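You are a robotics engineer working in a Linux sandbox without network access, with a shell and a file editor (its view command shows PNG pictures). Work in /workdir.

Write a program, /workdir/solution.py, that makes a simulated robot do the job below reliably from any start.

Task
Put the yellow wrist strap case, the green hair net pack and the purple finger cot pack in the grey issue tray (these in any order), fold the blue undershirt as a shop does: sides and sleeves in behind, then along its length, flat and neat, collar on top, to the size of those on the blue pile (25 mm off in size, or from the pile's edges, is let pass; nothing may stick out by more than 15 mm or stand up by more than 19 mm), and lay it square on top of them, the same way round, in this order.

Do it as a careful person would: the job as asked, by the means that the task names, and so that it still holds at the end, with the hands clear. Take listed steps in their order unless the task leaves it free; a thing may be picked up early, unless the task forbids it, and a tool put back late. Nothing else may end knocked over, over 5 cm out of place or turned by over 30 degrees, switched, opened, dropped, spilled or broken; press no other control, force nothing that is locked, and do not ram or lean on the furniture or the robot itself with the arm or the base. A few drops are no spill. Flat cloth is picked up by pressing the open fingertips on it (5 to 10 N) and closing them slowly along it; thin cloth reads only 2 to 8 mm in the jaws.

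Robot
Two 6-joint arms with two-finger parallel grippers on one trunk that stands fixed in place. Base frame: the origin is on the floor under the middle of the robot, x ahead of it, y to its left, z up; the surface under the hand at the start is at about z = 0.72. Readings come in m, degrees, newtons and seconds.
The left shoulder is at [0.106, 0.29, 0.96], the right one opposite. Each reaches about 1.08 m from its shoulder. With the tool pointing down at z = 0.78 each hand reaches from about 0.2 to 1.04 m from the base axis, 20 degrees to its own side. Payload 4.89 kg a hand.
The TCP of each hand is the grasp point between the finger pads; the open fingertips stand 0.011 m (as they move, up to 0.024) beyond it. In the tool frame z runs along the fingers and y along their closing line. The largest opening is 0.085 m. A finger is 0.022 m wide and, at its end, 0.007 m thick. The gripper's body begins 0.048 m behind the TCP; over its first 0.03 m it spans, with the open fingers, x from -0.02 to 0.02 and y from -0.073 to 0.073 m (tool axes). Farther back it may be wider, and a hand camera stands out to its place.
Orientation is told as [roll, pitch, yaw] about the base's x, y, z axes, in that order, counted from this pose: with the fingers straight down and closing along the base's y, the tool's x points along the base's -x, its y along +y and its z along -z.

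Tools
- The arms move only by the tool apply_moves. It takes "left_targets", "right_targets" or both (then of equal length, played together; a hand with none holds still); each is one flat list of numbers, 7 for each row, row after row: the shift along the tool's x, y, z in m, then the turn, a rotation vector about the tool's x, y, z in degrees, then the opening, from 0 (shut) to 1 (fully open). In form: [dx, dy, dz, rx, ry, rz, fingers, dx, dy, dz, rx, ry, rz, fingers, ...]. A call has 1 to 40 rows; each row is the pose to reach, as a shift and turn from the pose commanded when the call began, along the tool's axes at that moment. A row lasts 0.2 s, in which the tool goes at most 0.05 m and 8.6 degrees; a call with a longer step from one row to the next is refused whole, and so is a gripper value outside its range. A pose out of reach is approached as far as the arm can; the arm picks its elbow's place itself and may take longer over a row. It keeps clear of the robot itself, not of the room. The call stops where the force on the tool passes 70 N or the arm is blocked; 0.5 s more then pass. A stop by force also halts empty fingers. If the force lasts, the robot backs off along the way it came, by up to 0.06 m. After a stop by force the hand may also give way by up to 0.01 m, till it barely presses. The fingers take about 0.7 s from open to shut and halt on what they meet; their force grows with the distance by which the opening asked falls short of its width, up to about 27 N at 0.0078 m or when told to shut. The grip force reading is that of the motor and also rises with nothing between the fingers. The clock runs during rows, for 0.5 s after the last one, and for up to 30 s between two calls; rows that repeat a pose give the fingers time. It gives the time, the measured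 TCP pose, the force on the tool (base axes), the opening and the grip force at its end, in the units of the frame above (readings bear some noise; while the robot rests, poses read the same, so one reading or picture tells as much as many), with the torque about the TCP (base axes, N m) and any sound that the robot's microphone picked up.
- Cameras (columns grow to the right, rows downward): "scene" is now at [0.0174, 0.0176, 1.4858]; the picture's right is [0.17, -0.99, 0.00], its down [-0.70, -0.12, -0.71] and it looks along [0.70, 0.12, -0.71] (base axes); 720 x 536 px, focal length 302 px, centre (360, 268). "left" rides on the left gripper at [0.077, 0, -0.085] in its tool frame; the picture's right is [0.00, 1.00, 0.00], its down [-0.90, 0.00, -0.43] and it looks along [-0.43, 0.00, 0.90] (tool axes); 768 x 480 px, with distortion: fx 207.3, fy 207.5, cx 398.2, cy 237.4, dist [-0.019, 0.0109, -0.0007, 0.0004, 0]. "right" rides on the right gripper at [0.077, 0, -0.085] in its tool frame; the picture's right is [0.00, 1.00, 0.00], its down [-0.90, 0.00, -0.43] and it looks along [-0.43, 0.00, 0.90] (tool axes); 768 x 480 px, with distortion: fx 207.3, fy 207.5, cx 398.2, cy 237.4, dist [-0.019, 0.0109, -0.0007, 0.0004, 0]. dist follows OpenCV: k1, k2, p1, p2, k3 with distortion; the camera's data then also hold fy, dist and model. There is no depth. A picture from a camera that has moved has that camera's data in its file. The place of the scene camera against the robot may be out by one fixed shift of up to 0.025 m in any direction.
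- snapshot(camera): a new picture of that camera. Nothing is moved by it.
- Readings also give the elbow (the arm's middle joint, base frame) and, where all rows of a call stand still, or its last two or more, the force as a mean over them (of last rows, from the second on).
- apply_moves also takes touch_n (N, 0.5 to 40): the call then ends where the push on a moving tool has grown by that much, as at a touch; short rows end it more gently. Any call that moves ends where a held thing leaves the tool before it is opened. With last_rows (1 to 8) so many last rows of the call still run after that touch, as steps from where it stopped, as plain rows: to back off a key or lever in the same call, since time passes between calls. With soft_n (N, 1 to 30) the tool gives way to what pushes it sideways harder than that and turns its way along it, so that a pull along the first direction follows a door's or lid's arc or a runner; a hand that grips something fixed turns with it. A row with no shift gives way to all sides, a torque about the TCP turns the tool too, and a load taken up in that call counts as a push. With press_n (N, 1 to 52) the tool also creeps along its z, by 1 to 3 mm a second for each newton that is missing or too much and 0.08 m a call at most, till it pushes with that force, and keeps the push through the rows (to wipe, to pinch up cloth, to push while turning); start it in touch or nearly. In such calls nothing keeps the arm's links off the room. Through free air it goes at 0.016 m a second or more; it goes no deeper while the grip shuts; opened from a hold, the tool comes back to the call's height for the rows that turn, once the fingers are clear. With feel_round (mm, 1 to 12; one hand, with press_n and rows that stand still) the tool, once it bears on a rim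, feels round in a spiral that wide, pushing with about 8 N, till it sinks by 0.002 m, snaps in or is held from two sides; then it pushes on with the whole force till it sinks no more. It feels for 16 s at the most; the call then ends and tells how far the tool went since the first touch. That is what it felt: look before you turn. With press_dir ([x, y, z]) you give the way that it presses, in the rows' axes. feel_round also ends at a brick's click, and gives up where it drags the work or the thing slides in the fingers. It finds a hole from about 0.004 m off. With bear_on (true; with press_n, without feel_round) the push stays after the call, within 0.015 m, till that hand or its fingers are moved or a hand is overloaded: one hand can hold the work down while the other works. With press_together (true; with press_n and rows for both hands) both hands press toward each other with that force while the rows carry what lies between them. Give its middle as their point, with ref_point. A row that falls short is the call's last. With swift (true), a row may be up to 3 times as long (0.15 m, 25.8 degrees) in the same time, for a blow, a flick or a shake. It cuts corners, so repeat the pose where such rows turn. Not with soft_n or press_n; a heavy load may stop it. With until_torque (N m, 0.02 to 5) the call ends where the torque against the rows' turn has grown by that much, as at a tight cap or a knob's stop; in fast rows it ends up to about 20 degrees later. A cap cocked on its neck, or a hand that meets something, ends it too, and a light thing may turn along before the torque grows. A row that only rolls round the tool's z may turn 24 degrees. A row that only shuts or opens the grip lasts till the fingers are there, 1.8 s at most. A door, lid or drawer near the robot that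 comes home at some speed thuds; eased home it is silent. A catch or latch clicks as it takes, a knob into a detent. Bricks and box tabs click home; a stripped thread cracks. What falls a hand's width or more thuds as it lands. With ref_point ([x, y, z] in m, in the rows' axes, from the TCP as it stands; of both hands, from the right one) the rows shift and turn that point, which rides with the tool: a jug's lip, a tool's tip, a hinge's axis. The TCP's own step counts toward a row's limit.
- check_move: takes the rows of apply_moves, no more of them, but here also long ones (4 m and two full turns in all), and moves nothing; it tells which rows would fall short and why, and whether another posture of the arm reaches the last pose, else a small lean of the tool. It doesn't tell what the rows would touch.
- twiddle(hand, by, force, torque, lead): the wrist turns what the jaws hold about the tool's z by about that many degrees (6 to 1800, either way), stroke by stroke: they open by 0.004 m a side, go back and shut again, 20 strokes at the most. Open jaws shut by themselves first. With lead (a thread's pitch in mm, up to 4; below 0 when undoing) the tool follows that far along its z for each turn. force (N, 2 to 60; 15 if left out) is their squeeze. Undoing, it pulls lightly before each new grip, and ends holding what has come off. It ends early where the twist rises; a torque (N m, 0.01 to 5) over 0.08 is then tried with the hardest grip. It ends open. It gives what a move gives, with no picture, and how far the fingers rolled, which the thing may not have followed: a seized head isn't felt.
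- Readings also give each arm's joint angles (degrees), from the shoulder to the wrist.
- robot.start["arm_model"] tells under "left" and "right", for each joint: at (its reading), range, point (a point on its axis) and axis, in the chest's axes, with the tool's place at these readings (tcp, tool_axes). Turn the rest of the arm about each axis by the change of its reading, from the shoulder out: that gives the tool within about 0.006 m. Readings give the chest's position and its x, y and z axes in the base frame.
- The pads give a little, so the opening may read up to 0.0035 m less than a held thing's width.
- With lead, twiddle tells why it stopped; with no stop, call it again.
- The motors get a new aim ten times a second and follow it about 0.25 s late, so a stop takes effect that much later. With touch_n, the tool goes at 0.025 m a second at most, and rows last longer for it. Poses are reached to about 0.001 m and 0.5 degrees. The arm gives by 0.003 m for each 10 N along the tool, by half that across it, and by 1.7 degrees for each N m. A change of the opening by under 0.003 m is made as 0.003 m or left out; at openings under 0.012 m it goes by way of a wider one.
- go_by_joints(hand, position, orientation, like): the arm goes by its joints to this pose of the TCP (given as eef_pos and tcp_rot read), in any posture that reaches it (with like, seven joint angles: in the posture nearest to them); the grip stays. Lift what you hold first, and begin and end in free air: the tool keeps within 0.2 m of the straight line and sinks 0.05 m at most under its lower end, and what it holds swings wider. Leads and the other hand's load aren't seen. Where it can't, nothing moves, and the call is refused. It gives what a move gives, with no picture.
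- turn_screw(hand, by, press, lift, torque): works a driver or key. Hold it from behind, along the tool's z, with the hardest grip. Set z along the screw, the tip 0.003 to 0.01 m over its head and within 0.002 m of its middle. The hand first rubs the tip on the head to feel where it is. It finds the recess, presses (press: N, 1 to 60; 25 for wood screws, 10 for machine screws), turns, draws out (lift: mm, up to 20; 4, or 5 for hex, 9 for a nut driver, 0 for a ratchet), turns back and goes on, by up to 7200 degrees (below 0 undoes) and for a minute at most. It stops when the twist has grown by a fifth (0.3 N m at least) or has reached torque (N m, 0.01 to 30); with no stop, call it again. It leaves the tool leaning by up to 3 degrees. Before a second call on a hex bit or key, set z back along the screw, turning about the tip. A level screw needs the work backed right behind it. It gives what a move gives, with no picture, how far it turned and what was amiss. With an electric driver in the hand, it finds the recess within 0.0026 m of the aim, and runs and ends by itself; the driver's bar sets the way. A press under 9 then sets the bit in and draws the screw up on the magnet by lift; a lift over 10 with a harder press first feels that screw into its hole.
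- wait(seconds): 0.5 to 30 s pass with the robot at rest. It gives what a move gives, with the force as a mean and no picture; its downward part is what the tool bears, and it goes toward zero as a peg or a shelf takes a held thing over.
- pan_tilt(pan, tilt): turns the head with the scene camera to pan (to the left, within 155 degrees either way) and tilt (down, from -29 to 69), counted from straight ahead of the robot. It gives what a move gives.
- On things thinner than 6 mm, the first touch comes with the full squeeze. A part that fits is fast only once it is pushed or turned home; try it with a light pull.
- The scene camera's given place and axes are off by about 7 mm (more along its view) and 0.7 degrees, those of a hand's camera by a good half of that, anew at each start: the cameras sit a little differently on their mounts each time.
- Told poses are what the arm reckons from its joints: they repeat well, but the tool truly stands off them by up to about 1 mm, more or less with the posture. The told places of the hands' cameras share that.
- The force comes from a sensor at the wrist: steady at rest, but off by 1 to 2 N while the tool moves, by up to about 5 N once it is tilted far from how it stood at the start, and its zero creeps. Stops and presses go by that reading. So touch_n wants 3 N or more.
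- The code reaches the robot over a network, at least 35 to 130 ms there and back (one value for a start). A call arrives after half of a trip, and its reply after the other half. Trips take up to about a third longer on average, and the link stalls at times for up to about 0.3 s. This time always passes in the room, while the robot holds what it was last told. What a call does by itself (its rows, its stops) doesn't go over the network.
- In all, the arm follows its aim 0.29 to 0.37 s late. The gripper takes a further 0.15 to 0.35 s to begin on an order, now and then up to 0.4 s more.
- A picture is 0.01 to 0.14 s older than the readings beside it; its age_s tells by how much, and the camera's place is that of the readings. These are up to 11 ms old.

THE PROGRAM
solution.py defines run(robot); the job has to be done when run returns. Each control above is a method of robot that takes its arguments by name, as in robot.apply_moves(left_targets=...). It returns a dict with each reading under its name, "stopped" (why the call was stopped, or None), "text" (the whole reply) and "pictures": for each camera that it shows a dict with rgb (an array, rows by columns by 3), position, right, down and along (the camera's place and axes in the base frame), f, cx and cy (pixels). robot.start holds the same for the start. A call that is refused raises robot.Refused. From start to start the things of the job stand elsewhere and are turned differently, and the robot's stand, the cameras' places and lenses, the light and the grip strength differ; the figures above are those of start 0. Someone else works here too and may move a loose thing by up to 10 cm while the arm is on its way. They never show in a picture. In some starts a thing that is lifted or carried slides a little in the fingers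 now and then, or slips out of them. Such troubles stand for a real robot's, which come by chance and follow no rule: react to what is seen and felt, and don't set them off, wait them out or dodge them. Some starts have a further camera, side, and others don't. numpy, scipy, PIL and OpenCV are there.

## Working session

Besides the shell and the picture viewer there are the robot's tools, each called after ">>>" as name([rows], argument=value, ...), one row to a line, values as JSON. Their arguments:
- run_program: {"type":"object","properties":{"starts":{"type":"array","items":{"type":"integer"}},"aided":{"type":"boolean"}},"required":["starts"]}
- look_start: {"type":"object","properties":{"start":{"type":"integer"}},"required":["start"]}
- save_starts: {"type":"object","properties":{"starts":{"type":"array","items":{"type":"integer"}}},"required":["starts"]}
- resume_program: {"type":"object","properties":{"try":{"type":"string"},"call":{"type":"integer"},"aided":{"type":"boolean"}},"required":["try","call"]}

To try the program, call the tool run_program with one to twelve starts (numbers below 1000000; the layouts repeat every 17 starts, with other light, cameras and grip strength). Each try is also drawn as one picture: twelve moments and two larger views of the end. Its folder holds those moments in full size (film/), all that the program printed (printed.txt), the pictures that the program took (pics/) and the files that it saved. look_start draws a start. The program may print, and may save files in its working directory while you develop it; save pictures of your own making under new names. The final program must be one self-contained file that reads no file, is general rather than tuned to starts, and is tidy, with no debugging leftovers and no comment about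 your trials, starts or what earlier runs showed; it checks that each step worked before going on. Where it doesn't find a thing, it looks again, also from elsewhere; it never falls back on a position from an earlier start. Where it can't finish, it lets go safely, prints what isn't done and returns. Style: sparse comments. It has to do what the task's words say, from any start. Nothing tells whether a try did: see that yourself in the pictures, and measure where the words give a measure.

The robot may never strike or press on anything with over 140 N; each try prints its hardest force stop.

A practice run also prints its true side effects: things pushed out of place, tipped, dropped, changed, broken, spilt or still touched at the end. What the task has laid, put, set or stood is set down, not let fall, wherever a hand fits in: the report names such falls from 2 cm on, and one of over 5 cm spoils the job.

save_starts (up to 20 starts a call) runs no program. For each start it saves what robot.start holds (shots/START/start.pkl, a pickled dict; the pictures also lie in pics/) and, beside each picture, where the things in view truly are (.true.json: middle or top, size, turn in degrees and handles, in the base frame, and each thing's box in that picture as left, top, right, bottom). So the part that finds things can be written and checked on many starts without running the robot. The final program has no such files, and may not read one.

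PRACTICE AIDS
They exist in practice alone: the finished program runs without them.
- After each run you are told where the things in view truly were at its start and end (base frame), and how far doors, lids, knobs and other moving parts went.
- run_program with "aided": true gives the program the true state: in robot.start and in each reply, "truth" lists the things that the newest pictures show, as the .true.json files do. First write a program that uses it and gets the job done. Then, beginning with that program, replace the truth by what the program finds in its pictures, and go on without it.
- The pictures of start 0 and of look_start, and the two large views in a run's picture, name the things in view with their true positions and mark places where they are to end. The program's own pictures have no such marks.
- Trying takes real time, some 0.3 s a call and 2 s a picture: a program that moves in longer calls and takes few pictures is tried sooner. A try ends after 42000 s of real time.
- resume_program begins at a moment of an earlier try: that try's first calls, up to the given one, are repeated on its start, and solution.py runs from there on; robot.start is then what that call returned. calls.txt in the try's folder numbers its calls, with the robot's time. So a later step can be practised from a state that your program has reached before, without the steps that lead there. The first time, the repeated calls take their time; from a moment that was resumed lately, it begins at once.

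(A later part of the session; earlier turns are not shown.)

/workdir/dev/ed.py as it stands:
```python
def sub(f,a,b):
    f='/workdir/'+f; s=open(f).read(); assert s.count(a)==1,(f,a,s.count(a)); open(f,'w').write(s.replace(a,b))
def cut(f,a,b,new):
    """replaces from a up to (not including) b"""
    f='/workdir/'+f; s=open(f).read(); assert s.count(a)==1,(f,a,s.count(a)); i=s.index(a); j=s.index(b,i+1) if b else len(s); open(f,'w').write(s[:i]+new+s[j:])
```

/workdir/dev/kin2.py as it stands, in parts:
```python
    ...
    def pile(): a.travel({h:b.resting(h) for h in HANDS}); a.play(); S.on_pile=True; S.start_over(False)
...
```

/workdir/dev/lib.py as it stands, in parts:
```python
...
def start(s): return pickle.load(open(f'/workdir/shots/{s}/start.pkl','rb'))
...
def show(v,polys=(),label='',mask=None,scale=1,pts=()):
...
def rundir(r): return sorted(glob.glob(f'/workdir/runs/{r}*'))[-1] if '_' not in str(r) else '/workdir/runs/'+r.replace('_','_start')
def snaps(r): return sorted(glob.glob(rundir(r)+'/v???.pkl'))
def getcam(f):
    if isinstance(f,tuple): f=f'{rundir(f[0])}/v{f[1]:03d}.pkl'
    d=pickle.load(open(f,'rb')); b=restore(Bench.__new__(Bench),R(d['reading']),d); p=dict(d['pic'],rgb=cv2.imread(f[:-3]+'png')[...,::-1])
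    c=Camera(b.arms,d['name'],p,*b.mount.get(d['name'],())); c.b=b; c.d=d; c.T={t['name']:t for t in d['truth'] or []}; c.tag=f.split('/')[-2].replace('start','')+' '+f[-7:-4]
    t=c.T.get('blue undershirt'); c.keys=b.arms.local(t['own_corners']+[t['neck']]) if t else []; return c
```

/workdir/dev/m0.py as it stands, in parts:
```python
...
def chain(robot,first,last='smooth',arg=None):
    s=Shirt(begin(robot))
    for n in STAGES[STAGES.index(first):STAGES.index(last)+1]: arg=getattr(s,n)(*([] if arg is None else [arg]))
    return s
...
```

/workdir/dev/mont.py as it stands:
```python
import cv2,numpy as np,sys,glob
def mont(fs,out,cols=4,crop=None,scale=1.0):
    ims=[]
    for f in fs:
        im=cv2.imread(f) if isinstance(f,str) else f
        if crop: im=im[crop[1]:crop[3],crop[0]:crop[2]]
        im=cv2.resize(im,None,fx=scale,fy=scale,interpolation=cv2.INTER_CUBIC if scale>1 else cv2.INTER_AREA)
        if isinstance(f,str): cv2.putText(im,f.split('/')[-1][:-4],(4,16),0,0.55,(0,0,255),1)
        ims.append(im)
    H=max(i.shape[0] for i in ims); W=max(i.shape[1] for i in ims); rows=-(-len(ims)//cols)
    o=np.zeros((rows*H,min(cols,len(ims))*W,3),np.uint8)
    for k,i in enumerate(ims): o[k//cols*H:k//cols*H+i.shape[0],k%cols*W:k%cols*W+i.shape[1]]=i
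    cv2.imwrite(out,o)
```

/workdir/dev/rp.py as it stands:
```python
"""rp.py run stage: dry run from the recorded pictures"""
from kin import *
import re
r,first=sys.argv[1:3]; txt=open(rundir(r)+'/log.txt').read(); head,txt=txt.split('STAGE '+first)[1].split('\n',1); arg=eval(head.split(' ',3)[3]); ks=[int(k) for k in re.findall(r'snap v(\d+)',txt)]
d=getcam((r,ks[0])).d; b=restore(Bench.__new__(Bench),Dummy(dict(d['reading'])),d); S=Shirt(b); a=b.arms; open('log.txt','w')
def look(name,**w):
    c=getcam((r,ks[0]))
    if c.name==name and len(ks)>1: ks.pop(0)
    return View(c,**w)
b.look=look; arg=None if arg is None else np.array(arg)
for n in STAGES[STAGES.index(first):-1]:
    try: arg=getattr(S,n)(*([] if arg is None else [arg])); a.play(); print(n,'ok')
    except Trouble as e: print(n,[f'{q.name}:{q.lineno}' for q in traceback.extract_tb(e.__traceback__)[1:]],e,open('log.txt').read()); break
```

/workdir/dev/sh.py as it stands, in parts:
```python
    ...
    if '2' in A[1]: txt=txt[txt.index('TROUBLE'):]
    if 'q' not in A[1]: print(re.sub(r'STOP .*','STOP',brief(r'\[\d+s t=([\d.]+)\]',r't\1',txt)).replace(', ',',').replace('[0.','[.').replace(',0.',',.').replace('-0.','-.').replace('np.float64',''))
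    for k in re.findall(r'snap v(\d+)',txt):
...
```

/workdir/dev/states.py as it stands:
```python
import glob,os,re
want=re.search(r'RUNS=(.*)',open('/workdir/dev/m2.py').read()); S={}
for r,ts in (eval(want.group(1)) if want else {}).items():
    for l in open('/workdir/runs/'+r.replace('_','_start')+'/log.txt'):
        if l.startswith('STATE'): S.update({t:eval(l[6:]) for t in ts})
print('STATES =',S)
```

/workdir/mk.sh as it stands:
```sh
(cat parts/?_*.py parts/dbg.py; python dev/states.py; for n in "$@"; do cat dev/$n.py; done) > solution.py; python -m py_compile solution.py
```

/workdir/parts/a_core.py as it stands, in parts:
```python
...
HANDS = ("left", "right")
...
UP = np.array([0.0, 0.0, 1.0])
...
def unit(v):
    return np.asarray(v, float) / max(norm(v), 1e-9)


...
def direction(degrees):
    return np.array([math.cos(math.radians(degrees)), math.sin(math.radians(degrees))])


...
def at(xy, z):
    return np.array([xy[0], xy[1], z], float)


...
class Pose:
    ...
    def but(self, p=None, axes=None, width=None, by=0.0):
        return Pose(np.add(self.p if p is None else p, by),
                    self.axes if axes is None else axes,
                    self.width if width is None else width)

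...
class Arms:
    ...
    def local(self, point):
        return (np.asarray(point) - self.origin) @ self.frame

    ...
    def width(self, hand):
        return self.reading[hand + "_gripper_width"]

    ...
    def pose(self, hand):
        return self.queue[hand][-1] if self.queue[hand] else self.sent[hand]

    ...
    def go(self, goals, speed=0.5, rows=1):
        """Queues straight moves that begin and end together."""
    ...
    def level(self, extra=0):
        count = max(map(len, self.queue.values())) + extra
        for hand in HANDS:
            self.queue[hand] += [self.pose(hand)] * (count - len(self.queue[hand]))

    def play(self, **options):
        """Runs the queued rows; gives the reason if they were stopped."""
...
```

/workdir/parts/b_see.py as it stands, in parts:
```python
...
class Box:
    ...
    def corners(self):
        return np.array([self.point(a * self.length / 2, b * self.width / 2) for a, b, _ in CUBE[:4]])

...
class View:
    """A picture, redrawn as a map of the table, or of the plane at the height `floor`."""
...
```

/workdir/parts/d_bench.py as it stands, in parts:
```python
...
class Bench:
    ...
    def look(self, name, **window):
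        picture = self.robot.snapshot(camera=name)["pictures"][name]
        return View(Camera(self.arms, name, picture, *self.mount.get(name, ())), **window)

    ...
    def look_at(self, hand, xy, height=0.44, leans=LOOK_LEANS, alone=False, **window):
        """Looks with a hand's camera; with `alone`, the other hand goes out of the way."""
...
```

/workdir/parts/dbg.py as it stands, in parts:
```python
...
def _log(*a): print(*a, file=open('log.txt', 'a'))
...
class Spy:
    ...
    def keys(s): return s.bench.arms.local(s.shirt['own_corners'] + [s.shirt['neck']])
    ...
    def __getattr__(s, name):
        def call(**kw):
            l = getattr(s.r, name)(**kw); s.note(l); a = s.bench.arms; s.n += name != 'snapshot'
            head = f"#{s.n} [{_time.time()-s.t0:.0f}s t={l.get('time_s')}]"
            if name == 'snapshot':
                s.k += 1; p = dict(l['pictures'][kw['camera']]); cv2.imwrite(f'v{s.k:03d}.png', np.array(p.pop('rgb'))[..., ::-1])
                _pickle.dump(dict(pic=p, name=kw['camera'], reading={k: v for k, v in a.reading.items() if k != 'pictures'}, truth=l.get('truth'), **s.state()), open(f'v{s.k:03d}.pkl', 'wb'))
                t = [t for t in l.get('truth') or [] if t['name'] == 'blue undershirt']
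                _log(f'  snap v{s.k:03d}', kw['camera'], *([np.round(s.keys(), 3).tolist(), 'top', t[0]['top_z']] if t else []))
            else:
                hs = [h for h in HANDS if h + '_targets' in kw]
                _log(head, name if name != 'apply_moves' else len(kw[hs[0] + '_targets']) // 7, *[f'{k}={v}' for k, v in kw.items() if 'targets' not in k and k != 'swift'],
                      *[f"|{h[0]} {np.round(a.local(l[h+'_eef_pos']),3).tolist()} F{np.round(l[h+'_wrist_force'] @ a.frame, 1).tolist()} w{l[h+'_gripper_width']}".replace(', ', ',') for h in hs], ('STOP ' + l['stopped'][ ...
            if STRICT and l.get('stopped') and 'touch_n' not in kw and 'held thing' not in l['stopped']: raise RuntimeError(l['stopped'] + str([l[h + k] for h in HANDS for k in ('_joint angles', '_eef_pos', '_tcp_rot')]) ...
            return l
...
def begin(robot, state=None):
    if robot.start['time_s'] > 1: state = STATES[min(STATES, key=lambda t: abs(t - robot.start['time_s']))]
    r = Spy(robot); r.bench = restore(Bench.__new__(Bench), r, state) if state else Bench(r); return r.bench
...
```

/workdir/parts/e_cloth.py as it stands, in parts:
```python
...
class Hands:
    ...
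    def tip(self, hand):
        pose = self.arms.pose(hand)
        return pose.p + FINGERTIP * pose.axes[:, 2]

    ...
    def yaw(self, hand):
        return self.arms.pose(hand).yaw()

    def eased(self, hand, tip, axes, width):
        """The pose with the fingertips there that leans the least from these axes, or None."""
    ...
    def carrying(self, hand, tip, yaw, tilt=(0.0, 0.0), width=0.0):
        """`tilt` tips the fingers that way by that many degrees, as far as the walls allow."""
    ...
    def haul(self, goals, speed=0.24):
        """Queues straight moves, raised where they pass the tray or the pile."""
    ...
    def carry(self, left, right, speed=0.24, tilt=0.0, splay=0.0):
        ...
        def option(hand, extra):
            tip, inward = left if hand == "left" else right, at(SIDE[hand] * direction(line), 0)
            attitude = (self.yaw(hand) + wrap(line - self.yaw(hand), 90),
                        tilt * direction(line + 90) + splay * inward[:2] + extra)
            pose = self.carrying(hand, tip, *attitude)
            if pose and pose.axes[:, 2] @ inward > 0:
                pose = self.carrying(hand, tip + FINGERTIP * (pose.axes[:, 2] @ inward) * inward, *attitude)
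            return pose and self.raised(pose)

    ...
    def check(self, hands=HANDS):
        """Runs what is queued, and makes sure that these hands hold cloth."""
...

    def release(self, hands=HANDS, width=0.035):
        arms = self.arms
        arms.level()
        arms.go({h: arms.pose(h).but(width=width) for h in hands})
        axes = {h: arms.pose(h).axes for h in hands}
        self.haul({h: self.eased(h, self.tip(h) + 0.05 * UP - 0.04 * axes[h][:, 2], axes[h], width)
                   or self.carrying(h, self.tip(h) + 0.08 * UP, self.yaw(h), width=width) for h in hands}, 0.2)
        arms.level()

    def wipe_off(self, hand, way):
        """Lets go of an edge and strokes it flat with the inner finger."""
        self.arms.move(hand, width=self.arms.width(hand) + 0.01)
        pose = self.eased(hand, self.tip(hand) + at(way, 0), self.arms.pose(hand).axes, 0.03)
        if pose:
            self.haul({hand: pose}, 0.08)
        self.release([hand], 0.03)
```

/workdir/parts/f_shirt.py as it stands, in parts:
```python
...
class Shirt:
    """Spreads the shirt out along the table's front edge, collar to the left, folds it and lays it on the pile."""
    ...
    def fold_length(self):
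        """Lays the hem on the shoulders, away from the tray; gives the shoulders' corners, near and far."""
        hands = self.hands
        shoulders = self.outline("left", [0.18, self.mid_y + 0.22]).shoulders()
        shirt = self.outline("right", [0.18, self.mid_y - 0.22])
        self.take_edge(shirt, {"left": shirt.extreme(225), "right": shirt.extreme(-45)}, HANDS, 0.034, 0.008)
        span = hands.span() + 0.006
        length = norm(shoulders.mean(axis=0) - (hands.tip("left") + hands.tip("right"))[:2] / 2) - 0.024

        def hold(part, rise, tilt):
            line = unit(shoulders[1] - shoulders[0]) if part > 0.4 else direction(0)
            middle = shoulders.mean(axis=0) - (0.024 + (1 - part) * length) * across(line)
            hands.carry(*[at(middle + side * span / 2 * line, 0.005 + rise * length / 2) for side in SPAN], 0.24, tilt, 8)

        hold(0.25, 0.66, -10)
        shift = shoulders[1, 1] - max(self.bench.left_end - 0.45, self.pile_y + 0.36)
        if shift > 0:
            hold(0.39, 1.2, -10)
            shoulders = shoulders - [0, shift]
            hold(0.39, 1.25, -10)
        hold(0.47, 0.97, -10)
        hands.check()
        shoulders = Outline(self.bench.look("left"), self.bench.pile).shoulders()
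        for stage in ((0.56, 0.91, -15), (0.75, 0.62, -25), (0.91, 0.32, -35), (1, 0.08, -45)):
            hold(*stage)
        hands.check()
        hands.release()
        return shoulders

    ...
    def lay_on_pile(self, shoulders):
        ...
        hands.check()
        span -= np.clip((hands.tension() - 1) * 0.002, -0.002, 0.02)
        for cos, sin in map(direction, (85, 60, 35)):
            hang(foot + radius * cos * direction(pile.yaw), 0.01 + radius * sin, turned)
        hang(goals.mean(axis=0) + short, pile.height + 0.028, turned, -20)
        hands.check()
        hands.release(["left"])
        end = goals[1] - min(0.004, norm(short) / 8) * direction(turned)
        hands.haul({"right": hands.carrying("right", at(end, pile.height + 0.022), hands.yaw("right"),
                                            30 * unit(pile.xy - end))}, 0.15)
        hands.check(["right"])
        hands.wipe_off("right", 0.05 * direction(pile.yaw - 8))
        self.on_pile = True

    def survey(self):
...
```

View /workdir/v/a.png

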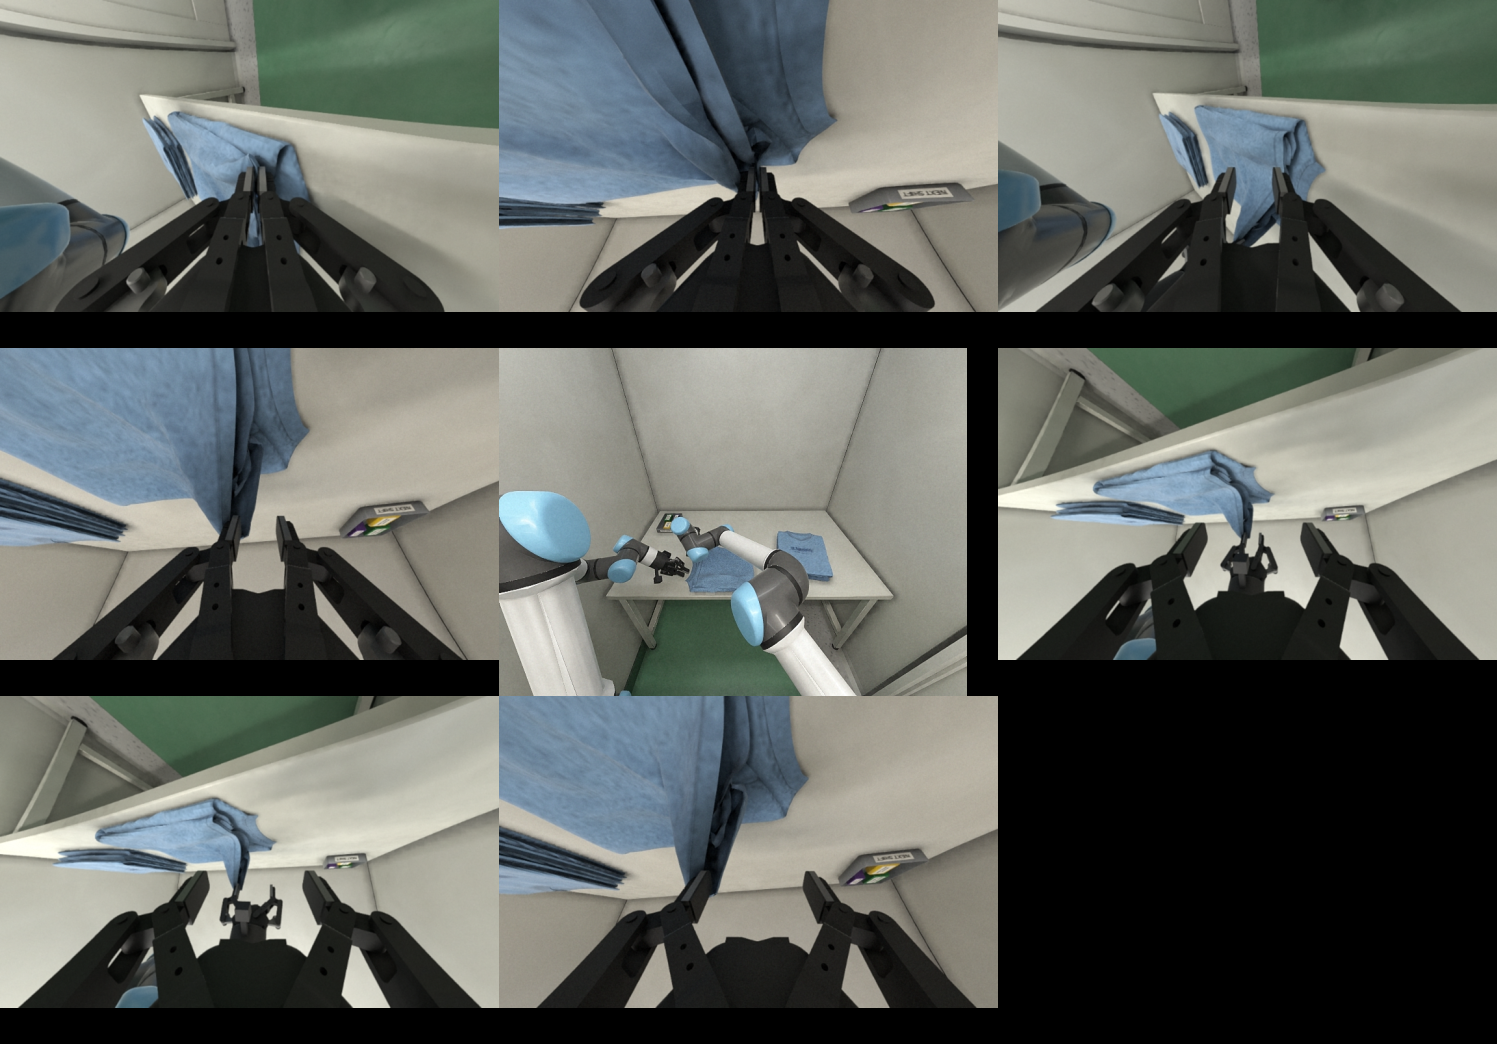

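```bash
cd /workdir; python - <<'E'
import sys; sys.path.insert(0,'dev')
from ed import *
cut('parts/e_cloth.py','    def release(','    def wipe_off','''    def release(self, hands=HANDS, width=0.035, way=(0.0, 0.0)):
        """Opens, draws the fingers out from under the cloth, backward and along `way`, and lifts them."""
        arms = self.arms
        arms.level()
        arms.go({h: arms.pose(h).but(width=width) for h in hands})
        axes = {h: arms.pose(h).axes for h in hands}
        tips = {h: self.tip(h) + at(way - 0.05 * axes[h][:2, 2], 0) for h in hands}
        for rise, speed in ((0.008, 0.1), (0.08, 0.24)):
            self.haul({h: self.eased(h, tips[h] + rise * UP, axes[h], width)
                       or self.carrying(h, tips[h] + rise * UP, self.yaw(h), width=width) for h in hands}, speed)
        arms.level()

''')
E
cat > dev/m2.py <<'E'
@logged
def run(robot):
    s=Shirt(begin(robot)); a=s.arms; b=s.bench
    s.hands.release(); a.play()
    for n in HANDS: b.look(n)
    b.look_at('left',[0.2,0.08],0.35,alone=True)
RUNS={'049_36':[274.9]}
E
sh mk.sh m0 m2; cat > dev/raw.py <<'E'
from lib import *
print(open(rundir(sys.argv[1])+'/log.txt').read().replace(', ',',').replace('0.','.'))
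mont([cv2.imread(f[:-3]+'png')[:400,130:650] for f in snaps(sys.argv[1])],'/workdir/v/a.png',4,scale=0.75)
E
```

```text
(no output)
```

>>> resume_program(try="049_start36", call=156, aided=true)

```text
start 36: the program ran to its end; ended at 280 s after 5 calls; force stops 0; side effects: us cots broken; picture: runs/051_start36/film.png
truly, at the start (base frame, m): yellow wrist strap case middle [0.819, 0.256, 0.733], turned -126.0 degrees; tray top [0.928, 0.452, 0.724], turned -87.0 degrees; green hair net pack middle [0.721, 0.367, 0.735], turned -79.0 degrees; purple finger cot pack middle [0.646, 0.31, 0.735], turned -74.0 degrees; blue undershirt middle [0.804, -0.087, 0.759], its own corners (two of the hem, then the upper outer ends) [[0.696, -0.01, 0.722], [0.765, -0.056, 0.722], [0.772, -0.149, 0.721], [0.761, 0.052, 0.721]], the middle of its top edge [0.917, -0.13, 0.722], 14% lying open
truly, at the end (base frame, m): yellow wrist strap case middle [1.118, 0.481, 0.737], turned -180.0 degrees; tray top [1.163, 0.476, 0.724], turned -90.0 degrees; green hair net pack middle [1.21, 0.502, 0.739], turned 0.0 degrees; purple finger cot pack middle [1.211, 0.443, 0.739], turned -1.0 degrees; blue undershirt middle [0.717, 0.055, 0.732], its own corners (two of the hem, then the upper outer ends) [[0.791, 0.193, 0.744], [0.627, 0.189, 0.732], [0.783, 0.117, 0.73], [0.638, 0.107, 0.725]], the middle of its top edge [0.728, 0.234, 0.722], 27% lying open; folded blue undershirt middle [0.839, -0.403, 0.769], turned -102.0 degrees; folded blue undershirt middle [0.854, -0.411, 0.749], turned -101.0 degrees; folded blue undershirt middle [0.848, -0.402, 0.729], turned -103.0 degrees
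wall 23:27:47
```

```bash
cd /workdir/dev; python raw.py 051_36
```

```text
#1 [22s t=277.0] 5 |l [.05,.245,.126] F[.4,.3,-1.2] w.0353 |r [.241,.19,.128] F[-.8,.5,-2.0] w.0353 
  snap v001 left [[.237,.193,.024],[.073,.189,.012],[.229,.117,.01],[.084,.107,.005],[.174,.234,.002]] top .773
  snap v002 right [[.237,.193,.024],[.073,.189,.012],[.229,.117,.01],[.084,.107,.005],[.174,.234,.002]] top .773
#2 [27s t=279.6] 8 |l [.163,.079,.279] F[-.4,.3,-.5] w.0853 |r [.044,-.516,.333] F[.4,-.1,.0] w.0853 
  snap v003 left [[.237,.193,.024],[.073,.189,.012],[.229,.117,.01],[.084,.107,.005],[.174,.234,.002]] top .773
```

View /workdir/v/a.png

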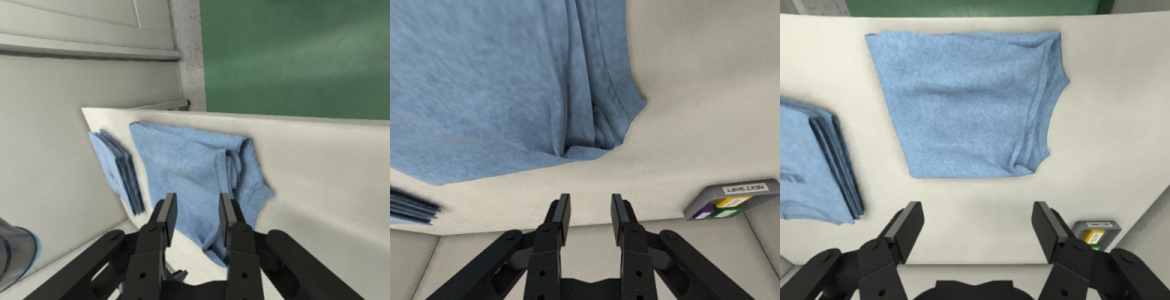

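```bash
cd /workdir; python - <<'E'
import sys; sys.path.insert(0,'dev')
from ed import *
cut('parts/e_cloth.py','    def release(',None,'''    def glide(self, ways, width, speed):
        """Shifts the fingertips; the hands keep their attitude where they can."""
        arms, tips = self.arms, {h: self.tip(h) + way for h, way in ways.items()}
        self.haul({h: self.eased(h, tip, arms.pose(h).axes, width) or self.carrying(h, tip, self.yaw(h), width=width)
                   for h, tip in tips.items()}, speed)

    def release(self, hands=HANDS):
        """Opens, draws the fingers out from under the cloth and lifts them."""
        arms = self.arms
        arms.level()
        arms.go({h: arms.pose(h).but(width=0.035) for h in hands})
        self.glide({h: at(-0.05 * arms.pose(h).axes[:, 2], 0.008) for h in hands}, 0.035, 0.15)
        self.glide({h: 0.075 * UP for h in hands}, 0.035, 0.24)
        arms.level()

    def wipe_off(self, hands, way):
        """Lets go of an edge and strokes it flat with the inner fingers."""
        arms = self.arms
        arms.go({h: arms.pose(h).but(width=arms.width(h) + 0.01) for h in hands})
        self.glide({h: way for h in hands}, 0.028, 0.08)
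        self.release(hands)
''')
sub('parts/f_shirt.py','hands.wipe_off("right", 0.05 * direction(pile.yaw - 8))','hands.wipe_off(["right"], at(0.05 * direction(pile.yaw - 8), 0))')
E
sed -i 's/s.hands.release(); a.play()/s.hands.wipe_off(HANDS,np.array([0.002,0.045,-0.008])); a.play()/' dev/m2.py; sh mk.sh m0 m2
```

```text
(no output)
```

>>> resume_program(try="049_start36", call=156, aided=true)

```text
start 36: the program ran to its end; ended at 281 s after 5 calls; force stops 0; side effects: us cots broken; picture: runs/052_start36/film.png
truly, at the start (base frame, m): yellow wrist strap case middle [0.819, 0.256, 0.733], turned -126.0 degrees; tray top [0.928, 0.452, 0.724], turned -87.0 degrees; green hair net pack middle [0.721, 0.367, 0.735], turned -79.0 degrees; purple finger cot pack middle [0.646, 0.31, 0.735], turned -74.0 degrees; blue undershirt middle [0.804, -0.087, 0.759], its own corners (two of the hem, then the upper outer ends) [[0.696, -0.01, 0.722], [0.765, -0.056, 0.722], [0.772, -0.149, 0.721], [0.761, 0.052, 0.721]], the middle of its top edge [0.917, -0.13, 0.722], 14% lying open
truly, at the end (base frame, m): yellow wrist strap case middle [1.118, 0.481, 0.737], turned -180.0 degrees; tray top [1.163, 0.476, 0.724], turned -90.0 degrees; green hair net pack middle [1.21, 0.502, 0.739], turned 0.0 degrees; purple finger cot pack middle [1.211, 0.443, 0.739], turned -1.0 degrees; blue undershirt middle [0.717, 0.056, 0.732], its own corners (two of the hem, then the upper outer ends) [[0.787, 0.202, 0.737], [0.627, 0.189, 0.732], [0.783, 0.117, 0.73], [0.638, 0.107, 0.725]], the middle of its top edge [0.728, 0.234, 0.722], 27% lying open; folded blue undershirt middle [0.839, -0.403, 0.769], turned -102.0 degrees; folded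 blue undershirt middle [0.854, -0.411, 0.749], turned -101.0 degrees; folded blue undershirt middle [0.848, -0.402, 0.729], turned -103.0 degrees
wall 23:30:08
```

```bash
cd /workdir/dev; python raw.py 052_36
```

```text
#1 [32s t=278.0] 10 |l [.045,.291,.118] F[-.1,.7,-1.6] w.0349 |r [.233,.228,.12] F[.3,1.8,-.8] w.0349 
  snap v001 left [[.233,.202,.017],[.073,.189,.012],[.229,.117,.01],[.084,.107,.005],[.174,.234,.002]] top .768
  snap v002 right [[.233,.202,.017],[.073,.189,.012],[.229,.117,.01],[.084,.107,.005],[.174,.234,.002]] top .768
#2 [35s t=28.7] 8 |l [.162,.079,.279] F[-.3,-.3,-1.0] w.0853 |r [.045,-.516,.332] F[.3,.2,-1.2] w.0853 
  snap v003 left [[.233,.202,.017],[.073,.189,.012],[.229,.117,.01],[.084,.107,.005],[.174,.234,.002]] top .768
```

```bash
cd /workdir/dev; cat > pk.py <<'E'
"""pk.py run:snap ...: close view of the packet's collar end"""
from lib import *
ims=[]
for a in sys.argv[1:]:
    r,k=a.split(':'); c=getcam((r,int(k))); n=c.keys[4]; v=View(c,x=(n[0]-0.17,n[0]+0.17),y=(n[1]-0.16,n[1]+0.05),step=0.0007,floor=0.012); v.rgb=v.rgb*1.4; ims.append(show(v,[],c.tag))
mont(ims,'/workdir/v/a.png',5,scale=1)
E
python pk.py 051_36:3 052_36:3 049_37:53 049_39:43 041_29:39
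```

```text
(no output)
```

View /workdir/v/a.png

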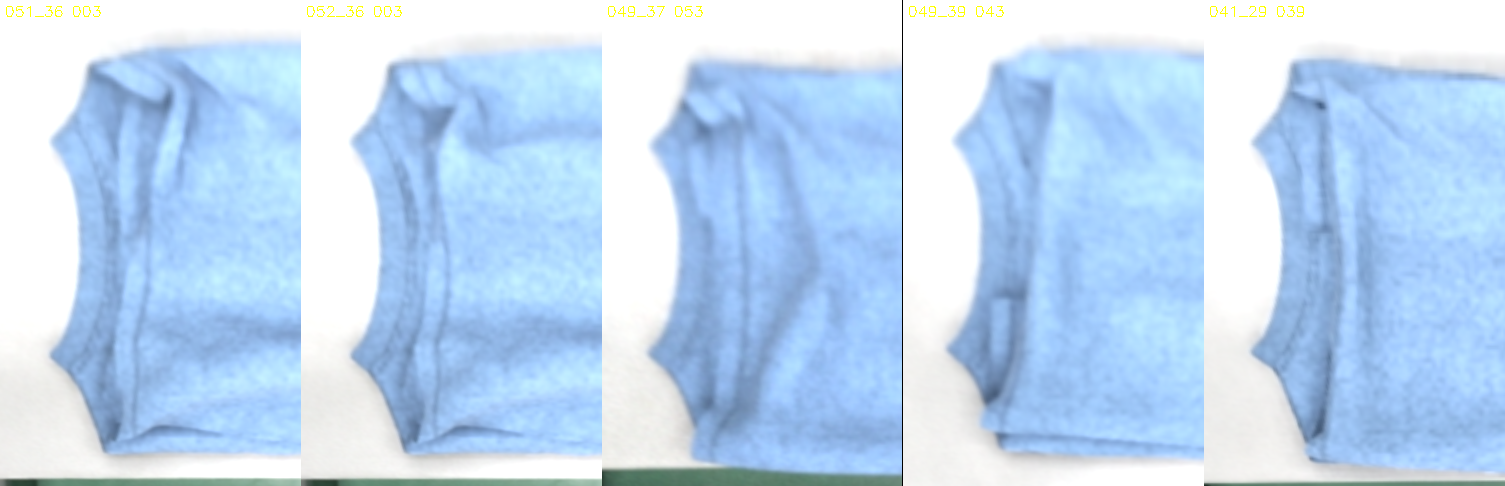

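```bash
cd /workdir; cat > dev/m2.py <<'E'
@logged
def run(robot):
    s=Shirt(begin(robot)); a=s.arms; b=s.bench; H=s.hands
    H.haul({'right':H.carrying('right',H.tip('right'),H.yaw('right'),(-8,8))}); _log(a.pose('right').axes[:,2])
    H.wipe_off(HANDS,np.array([0.002,0.045,-0.008])); a.play()
    b.look_at('left',[0.2,0.08],0.35,alone=True)
RUNS={'049_36':[274.9]}
E
sh mk.sh m0 m2
```

```text
(no output)
```

>>> resume_program(try="049_start36", call=156, aided=true)

```text
start 36: the program ran to its end; ended at 283 s after 3 calls; force stops 0; side effects: us cots broken; picture: runs/053_start36/film.png
truly, at the start (base frame, m): yellow wrist strap case middle [0.819, 0.256, 0.733], turned -126.0 degrees; tray top [0.928, 0.452, 0.724], turned -87.0 degrees; green hair net pack middle [0.721, 0.367, 0.735], turned -79.0 degrees; purple finger cot pack middle [0.646, 0.31, 0.735], turned -74.0 degrees; blue undershirt middle [0.804, -0.087, 0.759], its own corners (two of the hem, then the upper outer ends) [[0.696, -0.01, 0.722], [0.765, -0.056, 0.722], [0.772, -0.149, 0.721], [0.761, 0.052, 0.721]], the middle of its top edge [0.917, -0.13, 0.722], 14% lying open
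truly, at the end (base frame, m): yellow wrist strap case middle [1.118, 0.481, 0.737], turned -180.0 degrees; tray top [1.163, 0.476, 0.724], turned -90.0 degrees; green hair net pack middle [1.21, 0.502, 0.739], turned 0.0 degrees; purple finger cot pack middle [1.211, 0.443, 0.739], turned -1.0 degrees; blue undershirt middle [0.717, 0.059, 0.732], its own corners (two of the hem, then the upper outer ends) [[0.786, 0.206, 0.738], [0.626, 0.19, 0.733], [0.782, 0.121, 0.73], [0.637, 0.108, 0.725]], the middle of its top edge [0.724, 0.237, 0.722], 27% lying open; folded blue undershirt middle [0.839, -0.403, 0.769], turned -102.0 degrees; folded blue undershirt middle [0.854, -0.411, 0.749], turned -101.0 degrees; folded blue undershirt middle [0.848, -0.402, 0.729], turned -103.0 degrees
wall 23:32:37
```

```bash
cd /workdir/dev; python raw.py 053_36; python pk.py 051_36:3 052_36:3 053_36:1; cp ../v/a.png ../v/b.png; python sh.py 049_37 'h2' 6 0.5 | grep -v "^  snap" | cut -c1-125 | head -62
```

```text
[ .16884554  .31559528 -.93375093]
#1 [64s t=279.2] 15 |l [.045,.291,.118] F[.2,.2,-1.8] w.0349 |r [.267,.199,.125] F[1.4,1.0,-2.4] w.0349 
#2 [69s t=282.5] 8 |l [.164,.079,.278] F[-.3,-.6,-1.4] w.0853 |r [.045,-.517,.332] F[-.5,.0,-.3] w.0853 
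  snap v001 left [[.232,.206,.018],[.072,.19,.013],[.228,.121,.01],[.083,.108,.005],[.169,.237,.002]] top .768

TROUBLE Trouble the folded shirt does not match the pile's edges _spyfal:1717 fold_and_lay:1584 g:1713 smooth:1540
STAGE take_off_pile t 310.1 None
#118 t314.0 9 |l [.088,.328,.329] F[-.3,-.3,.3] w0.0853 |r [.447,-.462,.089] F[1.3,.1,5.6] w0.0407 
#119 t316.4 1 |r [.447,-.461,.09] F[.4,.6,4.9] w0.0043 
#120 t319.3 10 |l [.088,.328,.329] F[-.4,.3,.4] w0.0853 |r [.346,-.543,.473] F[-.1,-1.1,-1.8] w0.0043 
#121 t322.2 11 |l [.088,.328,.329] F[-.4,.9,.9] w0.0853 |r [.183,.078,.773] F[-.9,-2.0,-4.2] w0.0028 
#122 t327.5 20 |l [.088,.328,.329] F[-.5,.3,.8] w0.0853 |r [.199,-.303,.164] F[.1,.3,-1.3] w0.0349 
STAGE trail t 327.5 None
#125 t333.8 7 |l [.127,.087,.027] F[.1,.6,2.8] w0.0351 |r [.082,-.568,.33] F[-.1,-.7,-1.1] w0.0853 
#126 t334.7 1 |l [.127,.087,.026] F[-.8,.7,6.2] w0.0351 
#127 t336.2 1 |l [.127,.087,.028] F[.1,-.1,7.6] w0.0043 
#128 t339.1 11 |l [.183,-.208,.768] F[-1.2,1.2,.6] w0.0041 |r [.082,-.568,.33] F[-.5,-.7,-1.3] w0.0853 
#129 t344.6 22 |l [.2,.296,.164] F[.3,-.2,.4] w0.0349 |r [.082,-.568,.33] F[-.6,-.3,-.8] w0.0853 
STAGE trail t 344.6 None
#132 t351.9 9 |l [.2,-.258,.03] F[-.0,.1,3.4] w0.0356 |r [.081,-.568,.33] F[.1,-.7,-1.0] w0.0853 
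#133 t352.7 1 |l [.2,-.258,.03] F[-.4,.1,4.5] w0.0356 
#134 t353.6 1 |l [.2,-.258,.029] F[-.5,.3,6.6] w0.0356 
#135 t355.9 1 |l [.201,-.259,.03] F[-1.0,.6,6.1] w0.0028 
#136 t358.7 11 |l [.183,-.207,.767] F[-1.3,1.3,.5] w0.0024 |r [.082,-.568,.33] F[-.1,-.4,-1.5] w0.0853 
#137 t362.2 14 |l [.2,.296,.233] F[-.2,-.3,.9] w0.0024 |r [.082,-.568,.33] F[-.2,-.5,-1.2] w0.0853 
STAGE take_diagonal t 362.2 None
#138 t363.9 4 |l [.2,.297,.233] F[.1,-.1,-.3] w0.0024 |r [.159,-.242,.29] F[-1.0,-.7,-1.5] w0.0853 
#139 t367.8 15 |l [.2,.296,.233] F[-.4,.5,.1] w0.0024 |r [.204,-.207,.024] F[-2.1,-.7,.8] w0.0043 
#140 t371.7 12 |l [.12,.227,.543] F[-.2,-.5,-.3] w0.0024 |r [.12,-.353,.544] F[.4,.3,-.6] w0.0043 
#141 t375.4 3 touch_n=3 |l [.12,.294,.543] F[-.1,-2.1,-.1] w0.0024 |r [.121,-.419,.543] F[-.5,1.8,-1.3] w0.0043 STOP
#142 t380.2 20 |l [.439,.307,.183] F[.1,-1.1,-.9] w0.0024 |r [.439,-.392,.183] F[-.0,1.2,-1.5] w0.0043 
#143 t383.9 7 |l [.419,.207,.184] F[.2,.0,.0] w0.0356 |r [.438,-.392,.184] F[.4,.1,-.7] w0.0043 
STAGE take_neck t 383.9 None
#144 t385.8 6 |l [.16,.037,.292] F[-.5,-.0,.7] w0.0853 |r [.438,-.392,.185] F[.1,.9,-1.3] w0.0043 
#145 t389.4 9 |l [.381,.206,.03] F[.6,.8,11.8] w0.0351 |r [.438,-.392,.185] F[-.2,-.6,-.8] w0.0043 
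#146 t390.9 1 |l [.381,.207,.031] F[.6,.8,12.1] w0.0076 
#147 t394.9 16 |l [.12,.228,.525] F[-.2,-.4,.0] w0.0064 |r [.118,-.303,.624] F[-.1,.8,-1.8] w0.0043 
#148 t398.8 2 touch_n=3 |l [.12,.306,.51] F[.3,-2.2,.5] w0.0064 |r [.118,-.382,.639] F[.3,2.9,-1.1] w0.0043 
#149 t404.4 20 |l [.369,.307,.095] F[-.1,-1.3,.1] w0.0064 |r [.457,-.377,.136] F[-.3,1.1,-1.8] w0.0043 
#150 t406.7 6 |l [.37,.303,.159] F[.1,.3,-.1] w0.0351 |r [.454,-.371,.169] F[.3,-1.1,-1.6] w0.0351 
STAGE fold_far_side t 406.7 None
#151 t408.6 6 |l [.185,.207,.331] F[-.5,-.0,.9] w0.0853 |r [.454,-.372,.17] F[.1,-.6,-.9] w0.0351 
#153 t414.3 11 |l [.215,.204,.022] F[-.9,.1,4.2] w0.0504 |r [.446,-.263,.022] F[-1.5,-2.0,10.1] w0.0715 
#154 t415.2 1 |l [.215,.204,.022] F[-1.0,.1,6.2] w0.0508 |r [.446,-.263,.022] F[-1.9,-1.9,9.8] w0.072 
#155 t417.1 3 |l [.215,.204,.025] F[-.0,.4,6.5] w0.0211 |r [.447,-.263,.031] F[-.4,.4,10.2] w0.006 
#156 t418.1 2 |l [.215,.204,.026] F[-.3,.1,6.7] w0.0028 |r [.447,-.263,.031] F[-.6,-.0,10.7] w0.006 
#157 t420.8 9 |l [.149,.228,.544] F[-.2,-1.5,-.3] w0.0028 |r [.148,-.315,.544] F[.3,1.0,-2.3] w0.0048 
#158 t422.7 2 touch_n=3 |l [.15,.25,.544] F[.0,-1.8,-.2] w0.0028 |r [.149,-.337,.544] F[.3,1.6,-1.7] w0.0048 STOP
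#159 t424.2 2 touch_n=3 |l [.15,.262,.543] F[-.2,-3.6,-.5] w0.0028 |r [.148,-.35,.544] F[-.7,3.3,-1.6] w0.0048 STOP
#160 t428.9 20 |l [.439,.307,.096] F[-.3,-1.4,.8] w0.0028 |r [.44,-.286,.096] F[.2,1.2,-.4] w0.0048 
#161 t431.6 6 |l [.477,.308,.164] F[-.7,-.2,.7] w0.0349 |r [.478,-.261,.164] F[-.5,-.2,-1.5] w0.0349 
STAGE fold_near_side t 431.6 None
#162 t434.3 6 |l [.185,.208,.332] F[-.5,-.0,.7] w0.0853 |r [.478,-.262,.163] F[.1,-.5,-.8] w0.0349 
#164 t440.7 16 |l [.149,.19,.026] F[-1.5,-.0,1.4] w0.0028 |r [.219,-.28,.094] F[-.2,-.8,-.7] w0.0476 
#165 t444.8 17 |l [.163,.188,.036] F[-.4,-.2,-.1] w0.0028 |r [.227,-.274,.024] F[-.6,-1.3,-1.8] w0.0028 
#166 t450.7 26 |l [.309,.055,.053] F[.3,.1,-1.3] w0.0028 |r [.024,-.282,.042] F[1.1,-.8,-.5] w0.0028 
#167 t452.7 4 |l [.311,.043,.14] F[.5,.1,-1.3] w0.0349 |r [.044,-.299,.122] F[.7,-.1,-1.1] w0.0349 
STAGE fold_length t 452.7 None
#168 t454.4 4 |l [.124,.227,.332] F[-1.0,-.1,1.4] w0.0853 |r [.043,-.298,.122] F[1.1,-1.5,-1.0] w0.0349 
TROUBLE Trouble the right hand cannot get at the corner at [ 0.25 -.35] attempt:1045 fold_length:1425 take_edge:1415 scooping
#171 t460.6 4 |l [.584,.363,.069] F[-1.4,-.0,1.6] w0.028 |r [.125,-.214,.33] F[.1,-.3,-.8] w0.0853 
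#172 t462.5 1 touch_n=5 |l [.583,.363,.039] F[-1.1,.1,1.5] w0.028 
#173 t464.0 1 |l [.583,.363,.039] F[-1.7,.1,1.5] w0.0028 
#174 t467.9 13 |l [.392,.276,.1] F[-1.3,.6,1.6] w0.028 
```

View /workdir/v/b.png

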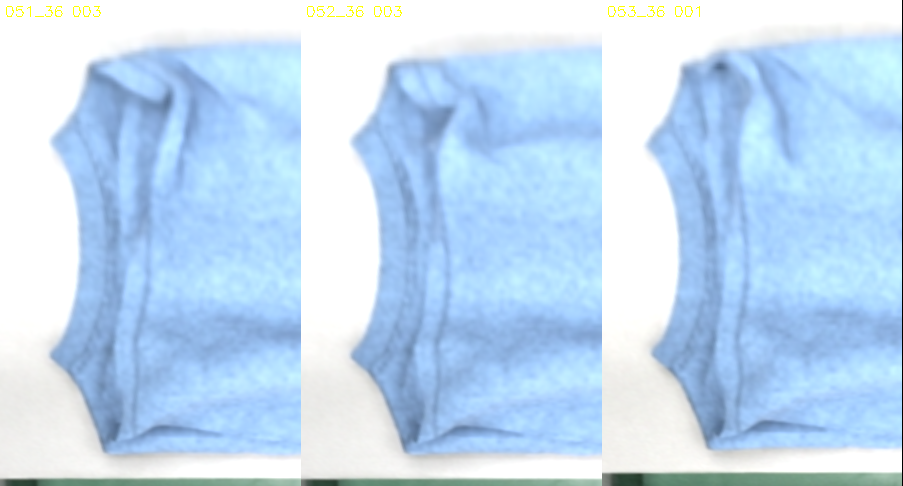

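View /workdir/v/a.png

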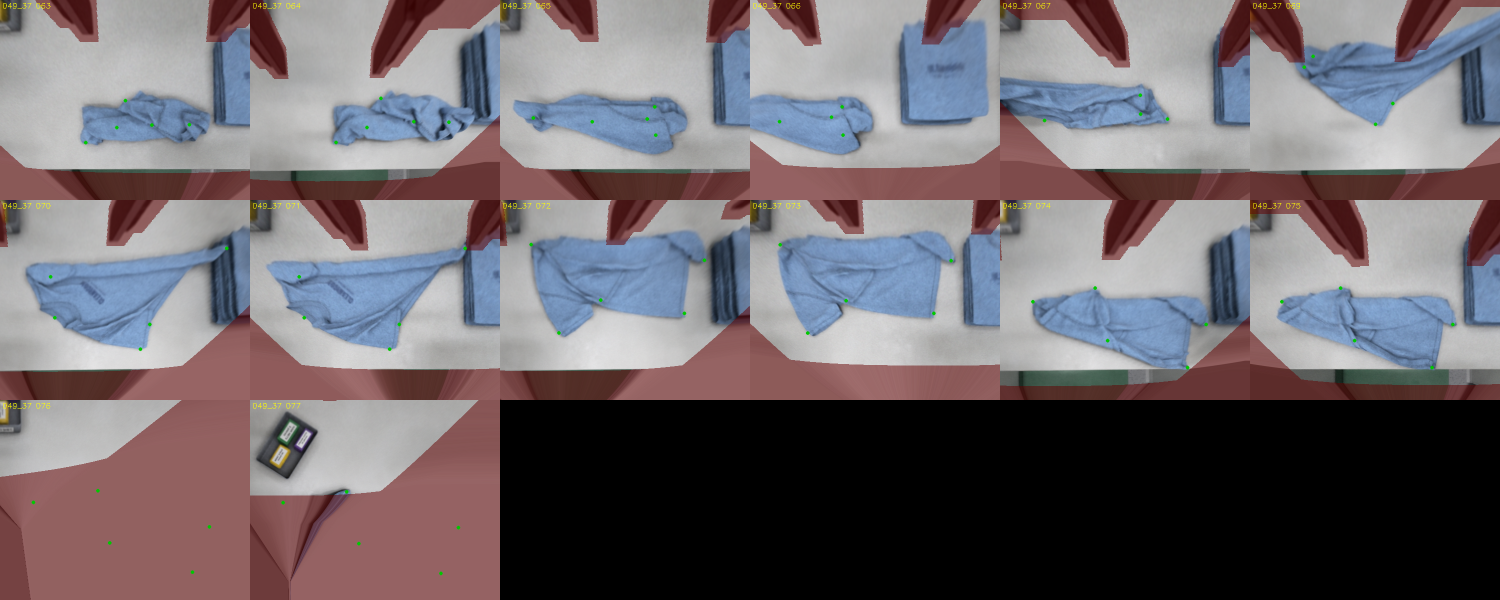

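```bash
cd /workdir; python - <<'E'
import sys; sys.path.insert(0,'dev')
from ed import *
F='parts/f_shirt.py'
sub('parts/e_cloth.py','tilt * direction(line + 90) + splay','np.broadcast_to(tilt, 2)[HANDS.index(hand)] * direction(line + 90) + splay')
sub(F,'''        for stage in ((0.56, 0.91, -15), (0.75, 0.62, -25), (0.91, 0.32, -35), (1, 0.08, -45)):
            hold(*stage)
        hands.check()
        hands.release()
''','''        for part, rise, tilt in ((0.56, 0.91, -15), (0.75, 0.62, -25), (0.91, 0.32, -35), (1, 0.08, -45)):
            hold(part, rise, (tilt, -10))
        hands.check()
        hands.wipe_off(HANDS, np.array([0.0, 0.045, -0.008]))
''')
cut(F,'        hands.haul({"right": hands.carrying("right", at(end,','        hands.check(["right"])\n        hands.wipe','''        for part, rise in ((0.9, 0.05), (0.5, 0.05), (0.15, 0.045), (0, 0.024)):
            PEEK(self)
            hands.haul({"right": hands.carrying("right", at(end + part * short, pile.height + rise), hands.yaw("right"),
                                                30 * unit(pile.xy - end))}, 0.15)
        PEEK(self)
''')
sub('parts/dbg.py',"t[0]['top_z']] if t else []))","t[0]['top_z']] if t else []), *[('pile', np.round(a.local(q['centre'])[:2], 3).tolist(), q['yaw']) for q in l.get('truth') or [] if q['name'].startswith('folded') and q['centre'][2] > 0.76])")
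E
echo 'def PEEK(s): pass' >> parts/dbg.py
cat > dev/m2.py <<'E'
def PEEK(s): s.arms.play(); s.bench.look('scene')
@logged
def run(robot):
    t=round(robot.start['time_s'])
    if t==241: chain(robot,'lay_on_pile','lay_on_pile',np.array([[0.0493, 0.1548], [0.3225, 0.1359]])).survey()
RUNS={'049_34':[240.6],'049_37':[225.6]}
E
sh mk.sh m0 m2; cd dev; python rp.py 049_34 lay_on_pile; python rp.py 049_37 fold_length
cat > pv.py <<'E'
"""pv.py run: log, and the scene pictures around the pile"""
from lib import *
import re
r=sys.argv[1]; print(re.sub(r'\[\[.*\]\] top','top',re.sub(r'\[\d+s t=([\d.]+)\]','','\n'.join(l for l in open(rundir(r)+'/log.txt').read().split('\n') if l.count('w0.08')<2))).replace(', ',',').replace('0.','.'))
ims=[]
for f in snaps(r):
    c=getcam(f); p=c.b.pile
    if c.name=='scene': v=View(c,x=(p.xy[0]-0.38,p.xy[0]+0.26),y=(p.xy[1]-0.28,p.xy[1]+0.42),floor=p.height); ims.append(show(v,[p.corners()],c.tag))
import subprocess; subprocess.run(['python','fin.py',r]); 
if ims:
    mont(ims,'/workdir/v/b.png',5,scale=0.85); a,b=[cv2.imread(f'/workdir/v/{n}.png') for n in 'ab']; w=max(a.shape[1],b.shape[1]); cv2.imwrite('/workdir/v/a.png',np.vstack([np.pad(i,((0,0),(0,w-i.shape[1]),(0,0))) for i in (b,a)]))
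E
```

```text
lay_on_pile ok
fold_length ok
lay_on_pile ok
```

>>> resume_program(try="049_start34", call=142, aided=true)

```text
start 34: the program ran to its end; ended at 283 s after 24 calls; force stops 0; side effects: none; picture: runs/054_start34/film.png
truly, at the start (base frame, m): yellow wrist strap case middle [0.855, 0.353, 0.733], turned -100.0 degrees; tray top [1.048, 0.251, 0.724], turned -70.0 degrees; green hair net pack middle [0.752, 0.376, 0.735], turned -115.0 degrees; purple finger cot pack middle [0.655, 0.399, 0.735], turned -97.0 degrees; blue undershirt middle [0.743, -0.088, 0.759], its own corners (two of the hem, then the upper outer ends) [[0.633, -0.015, 0.722], [0.703, -0.058, 0.722], [0.714, -0.151, 0.721], [0.696, 0.049, 0.721]], the middle of its top edge [0.858, -0.127, 0.722], 14% lying open
truly, at the end (base frame, m): yellow wrist strap case middle [1.113, 0.425, 0.737], turned -177.0 degrees; tray top [1.163, 0.422, 0.724], turned -90.0 degrees; green hair net pack middle [1.207, 0.445, 0.739], turned 180.0 degrees; purple finger cot pack middle [1.209, 0.384, 0.739], turned 176.0 degrees; blue undershirt middle [0.859, -0.497, 0.792], its own corners (two of the hem, then the upper outer ends) [[1.038, -0.493, 0.781], [1.011, -0.618, 0.798], [0.849, -0.496, 0.784], [0.842, -0.519, 0.804]], the middle of its top edge [1.005, -0.525, 0.786], 27% lying open; folded blue undershirt middle [0.911, -0.527, 0.769], turned -103.0 degrees; folded blue undershirt middle [0.903, -0.506, 0.749], turned -107.0 degrees; folded blue undershirt middle [0.898, -0.496, 0.729], turned -109.0 degrees
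wall 23:57:06
```

```bash
cd /workdir/dev; python pv.py 054_34
```

```text
054_34 10 out near,right / far,left [[-4.0, 3.0], [-3.0, 2.0]] 1.1s
STAGE lay_on_pile t 24.6 [[.0493,.1548],[.3225,.1359]]
  snap v001 right top .766 ('pile',[.336,-.503],-108.0)
  snap v002 left top .766 ('pile',[.336,-.503],-108.0)
#3  19 |l [.301,.12,.029] F[-.4,1.3,5.6] w.011 |r [.069,.15,.097] F[.7,1.4,-.3] w.0608 
#4  17 |l [.3,.105,.038] F[-.5,-.4,5.0] w.0103 |r [.071,.133,.029] F[2.4,2.4,4.6] w.0099 
#5  25 |l [.058,-.176,.398] F[.4,-2.9,-1.3] w.0103 |r [-.006,-.377,.399] F[-.1,3.0,-.2] w.0087 
#6  11 |l [.314,-.26,.102] F[.0,-2.9,-.3] w.0099 |r [.275,-.466,.11] F[-1.2,1.4,.9] w.0087 
#7  5 |l [.289,-.231,.184] F[.7,-1.0,-1.4] w.0353 |r [.274,-.466,.11] F[-1.3,-.3,.8] w.0087 
  snap v003 scene top .841 ('pile',[.336,-.503],-108.0)
#8  2 |r [.284,-.5,.131] F[-2.8,.9,.2] w.0087 
  snap v004 scene top .861 ('pile',[.336,-.503],-108.0)
#9  3 |r [.337,-.565,.131] F[-1.2,2.0,-.3] w.0087 
  snap v005 scene top .861 ('pile',[.344,-.513],-106.0)
#10  4 |r [.377,-.62,.127] F[.0,2.4,-.7] w.0087 
  snap v006 scene top .854 ('pile',[.358,-.527],-103.0)
#11  3 |r [.393,-.643,.105] F[-.6,2.9,.5] w.0087 
  snap v007 scene top .835 ('pile',[.358,-.527],-103.0)
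  snap v008 right top .828 ('pile',[.358,-.527],-103.0)
  snap v009 right top .828 ('pile',[.358,-.527],-103.0)
  snap v010 right top .828 ('pile',[.358,-.527],-103.0)
SURVEY 10
```

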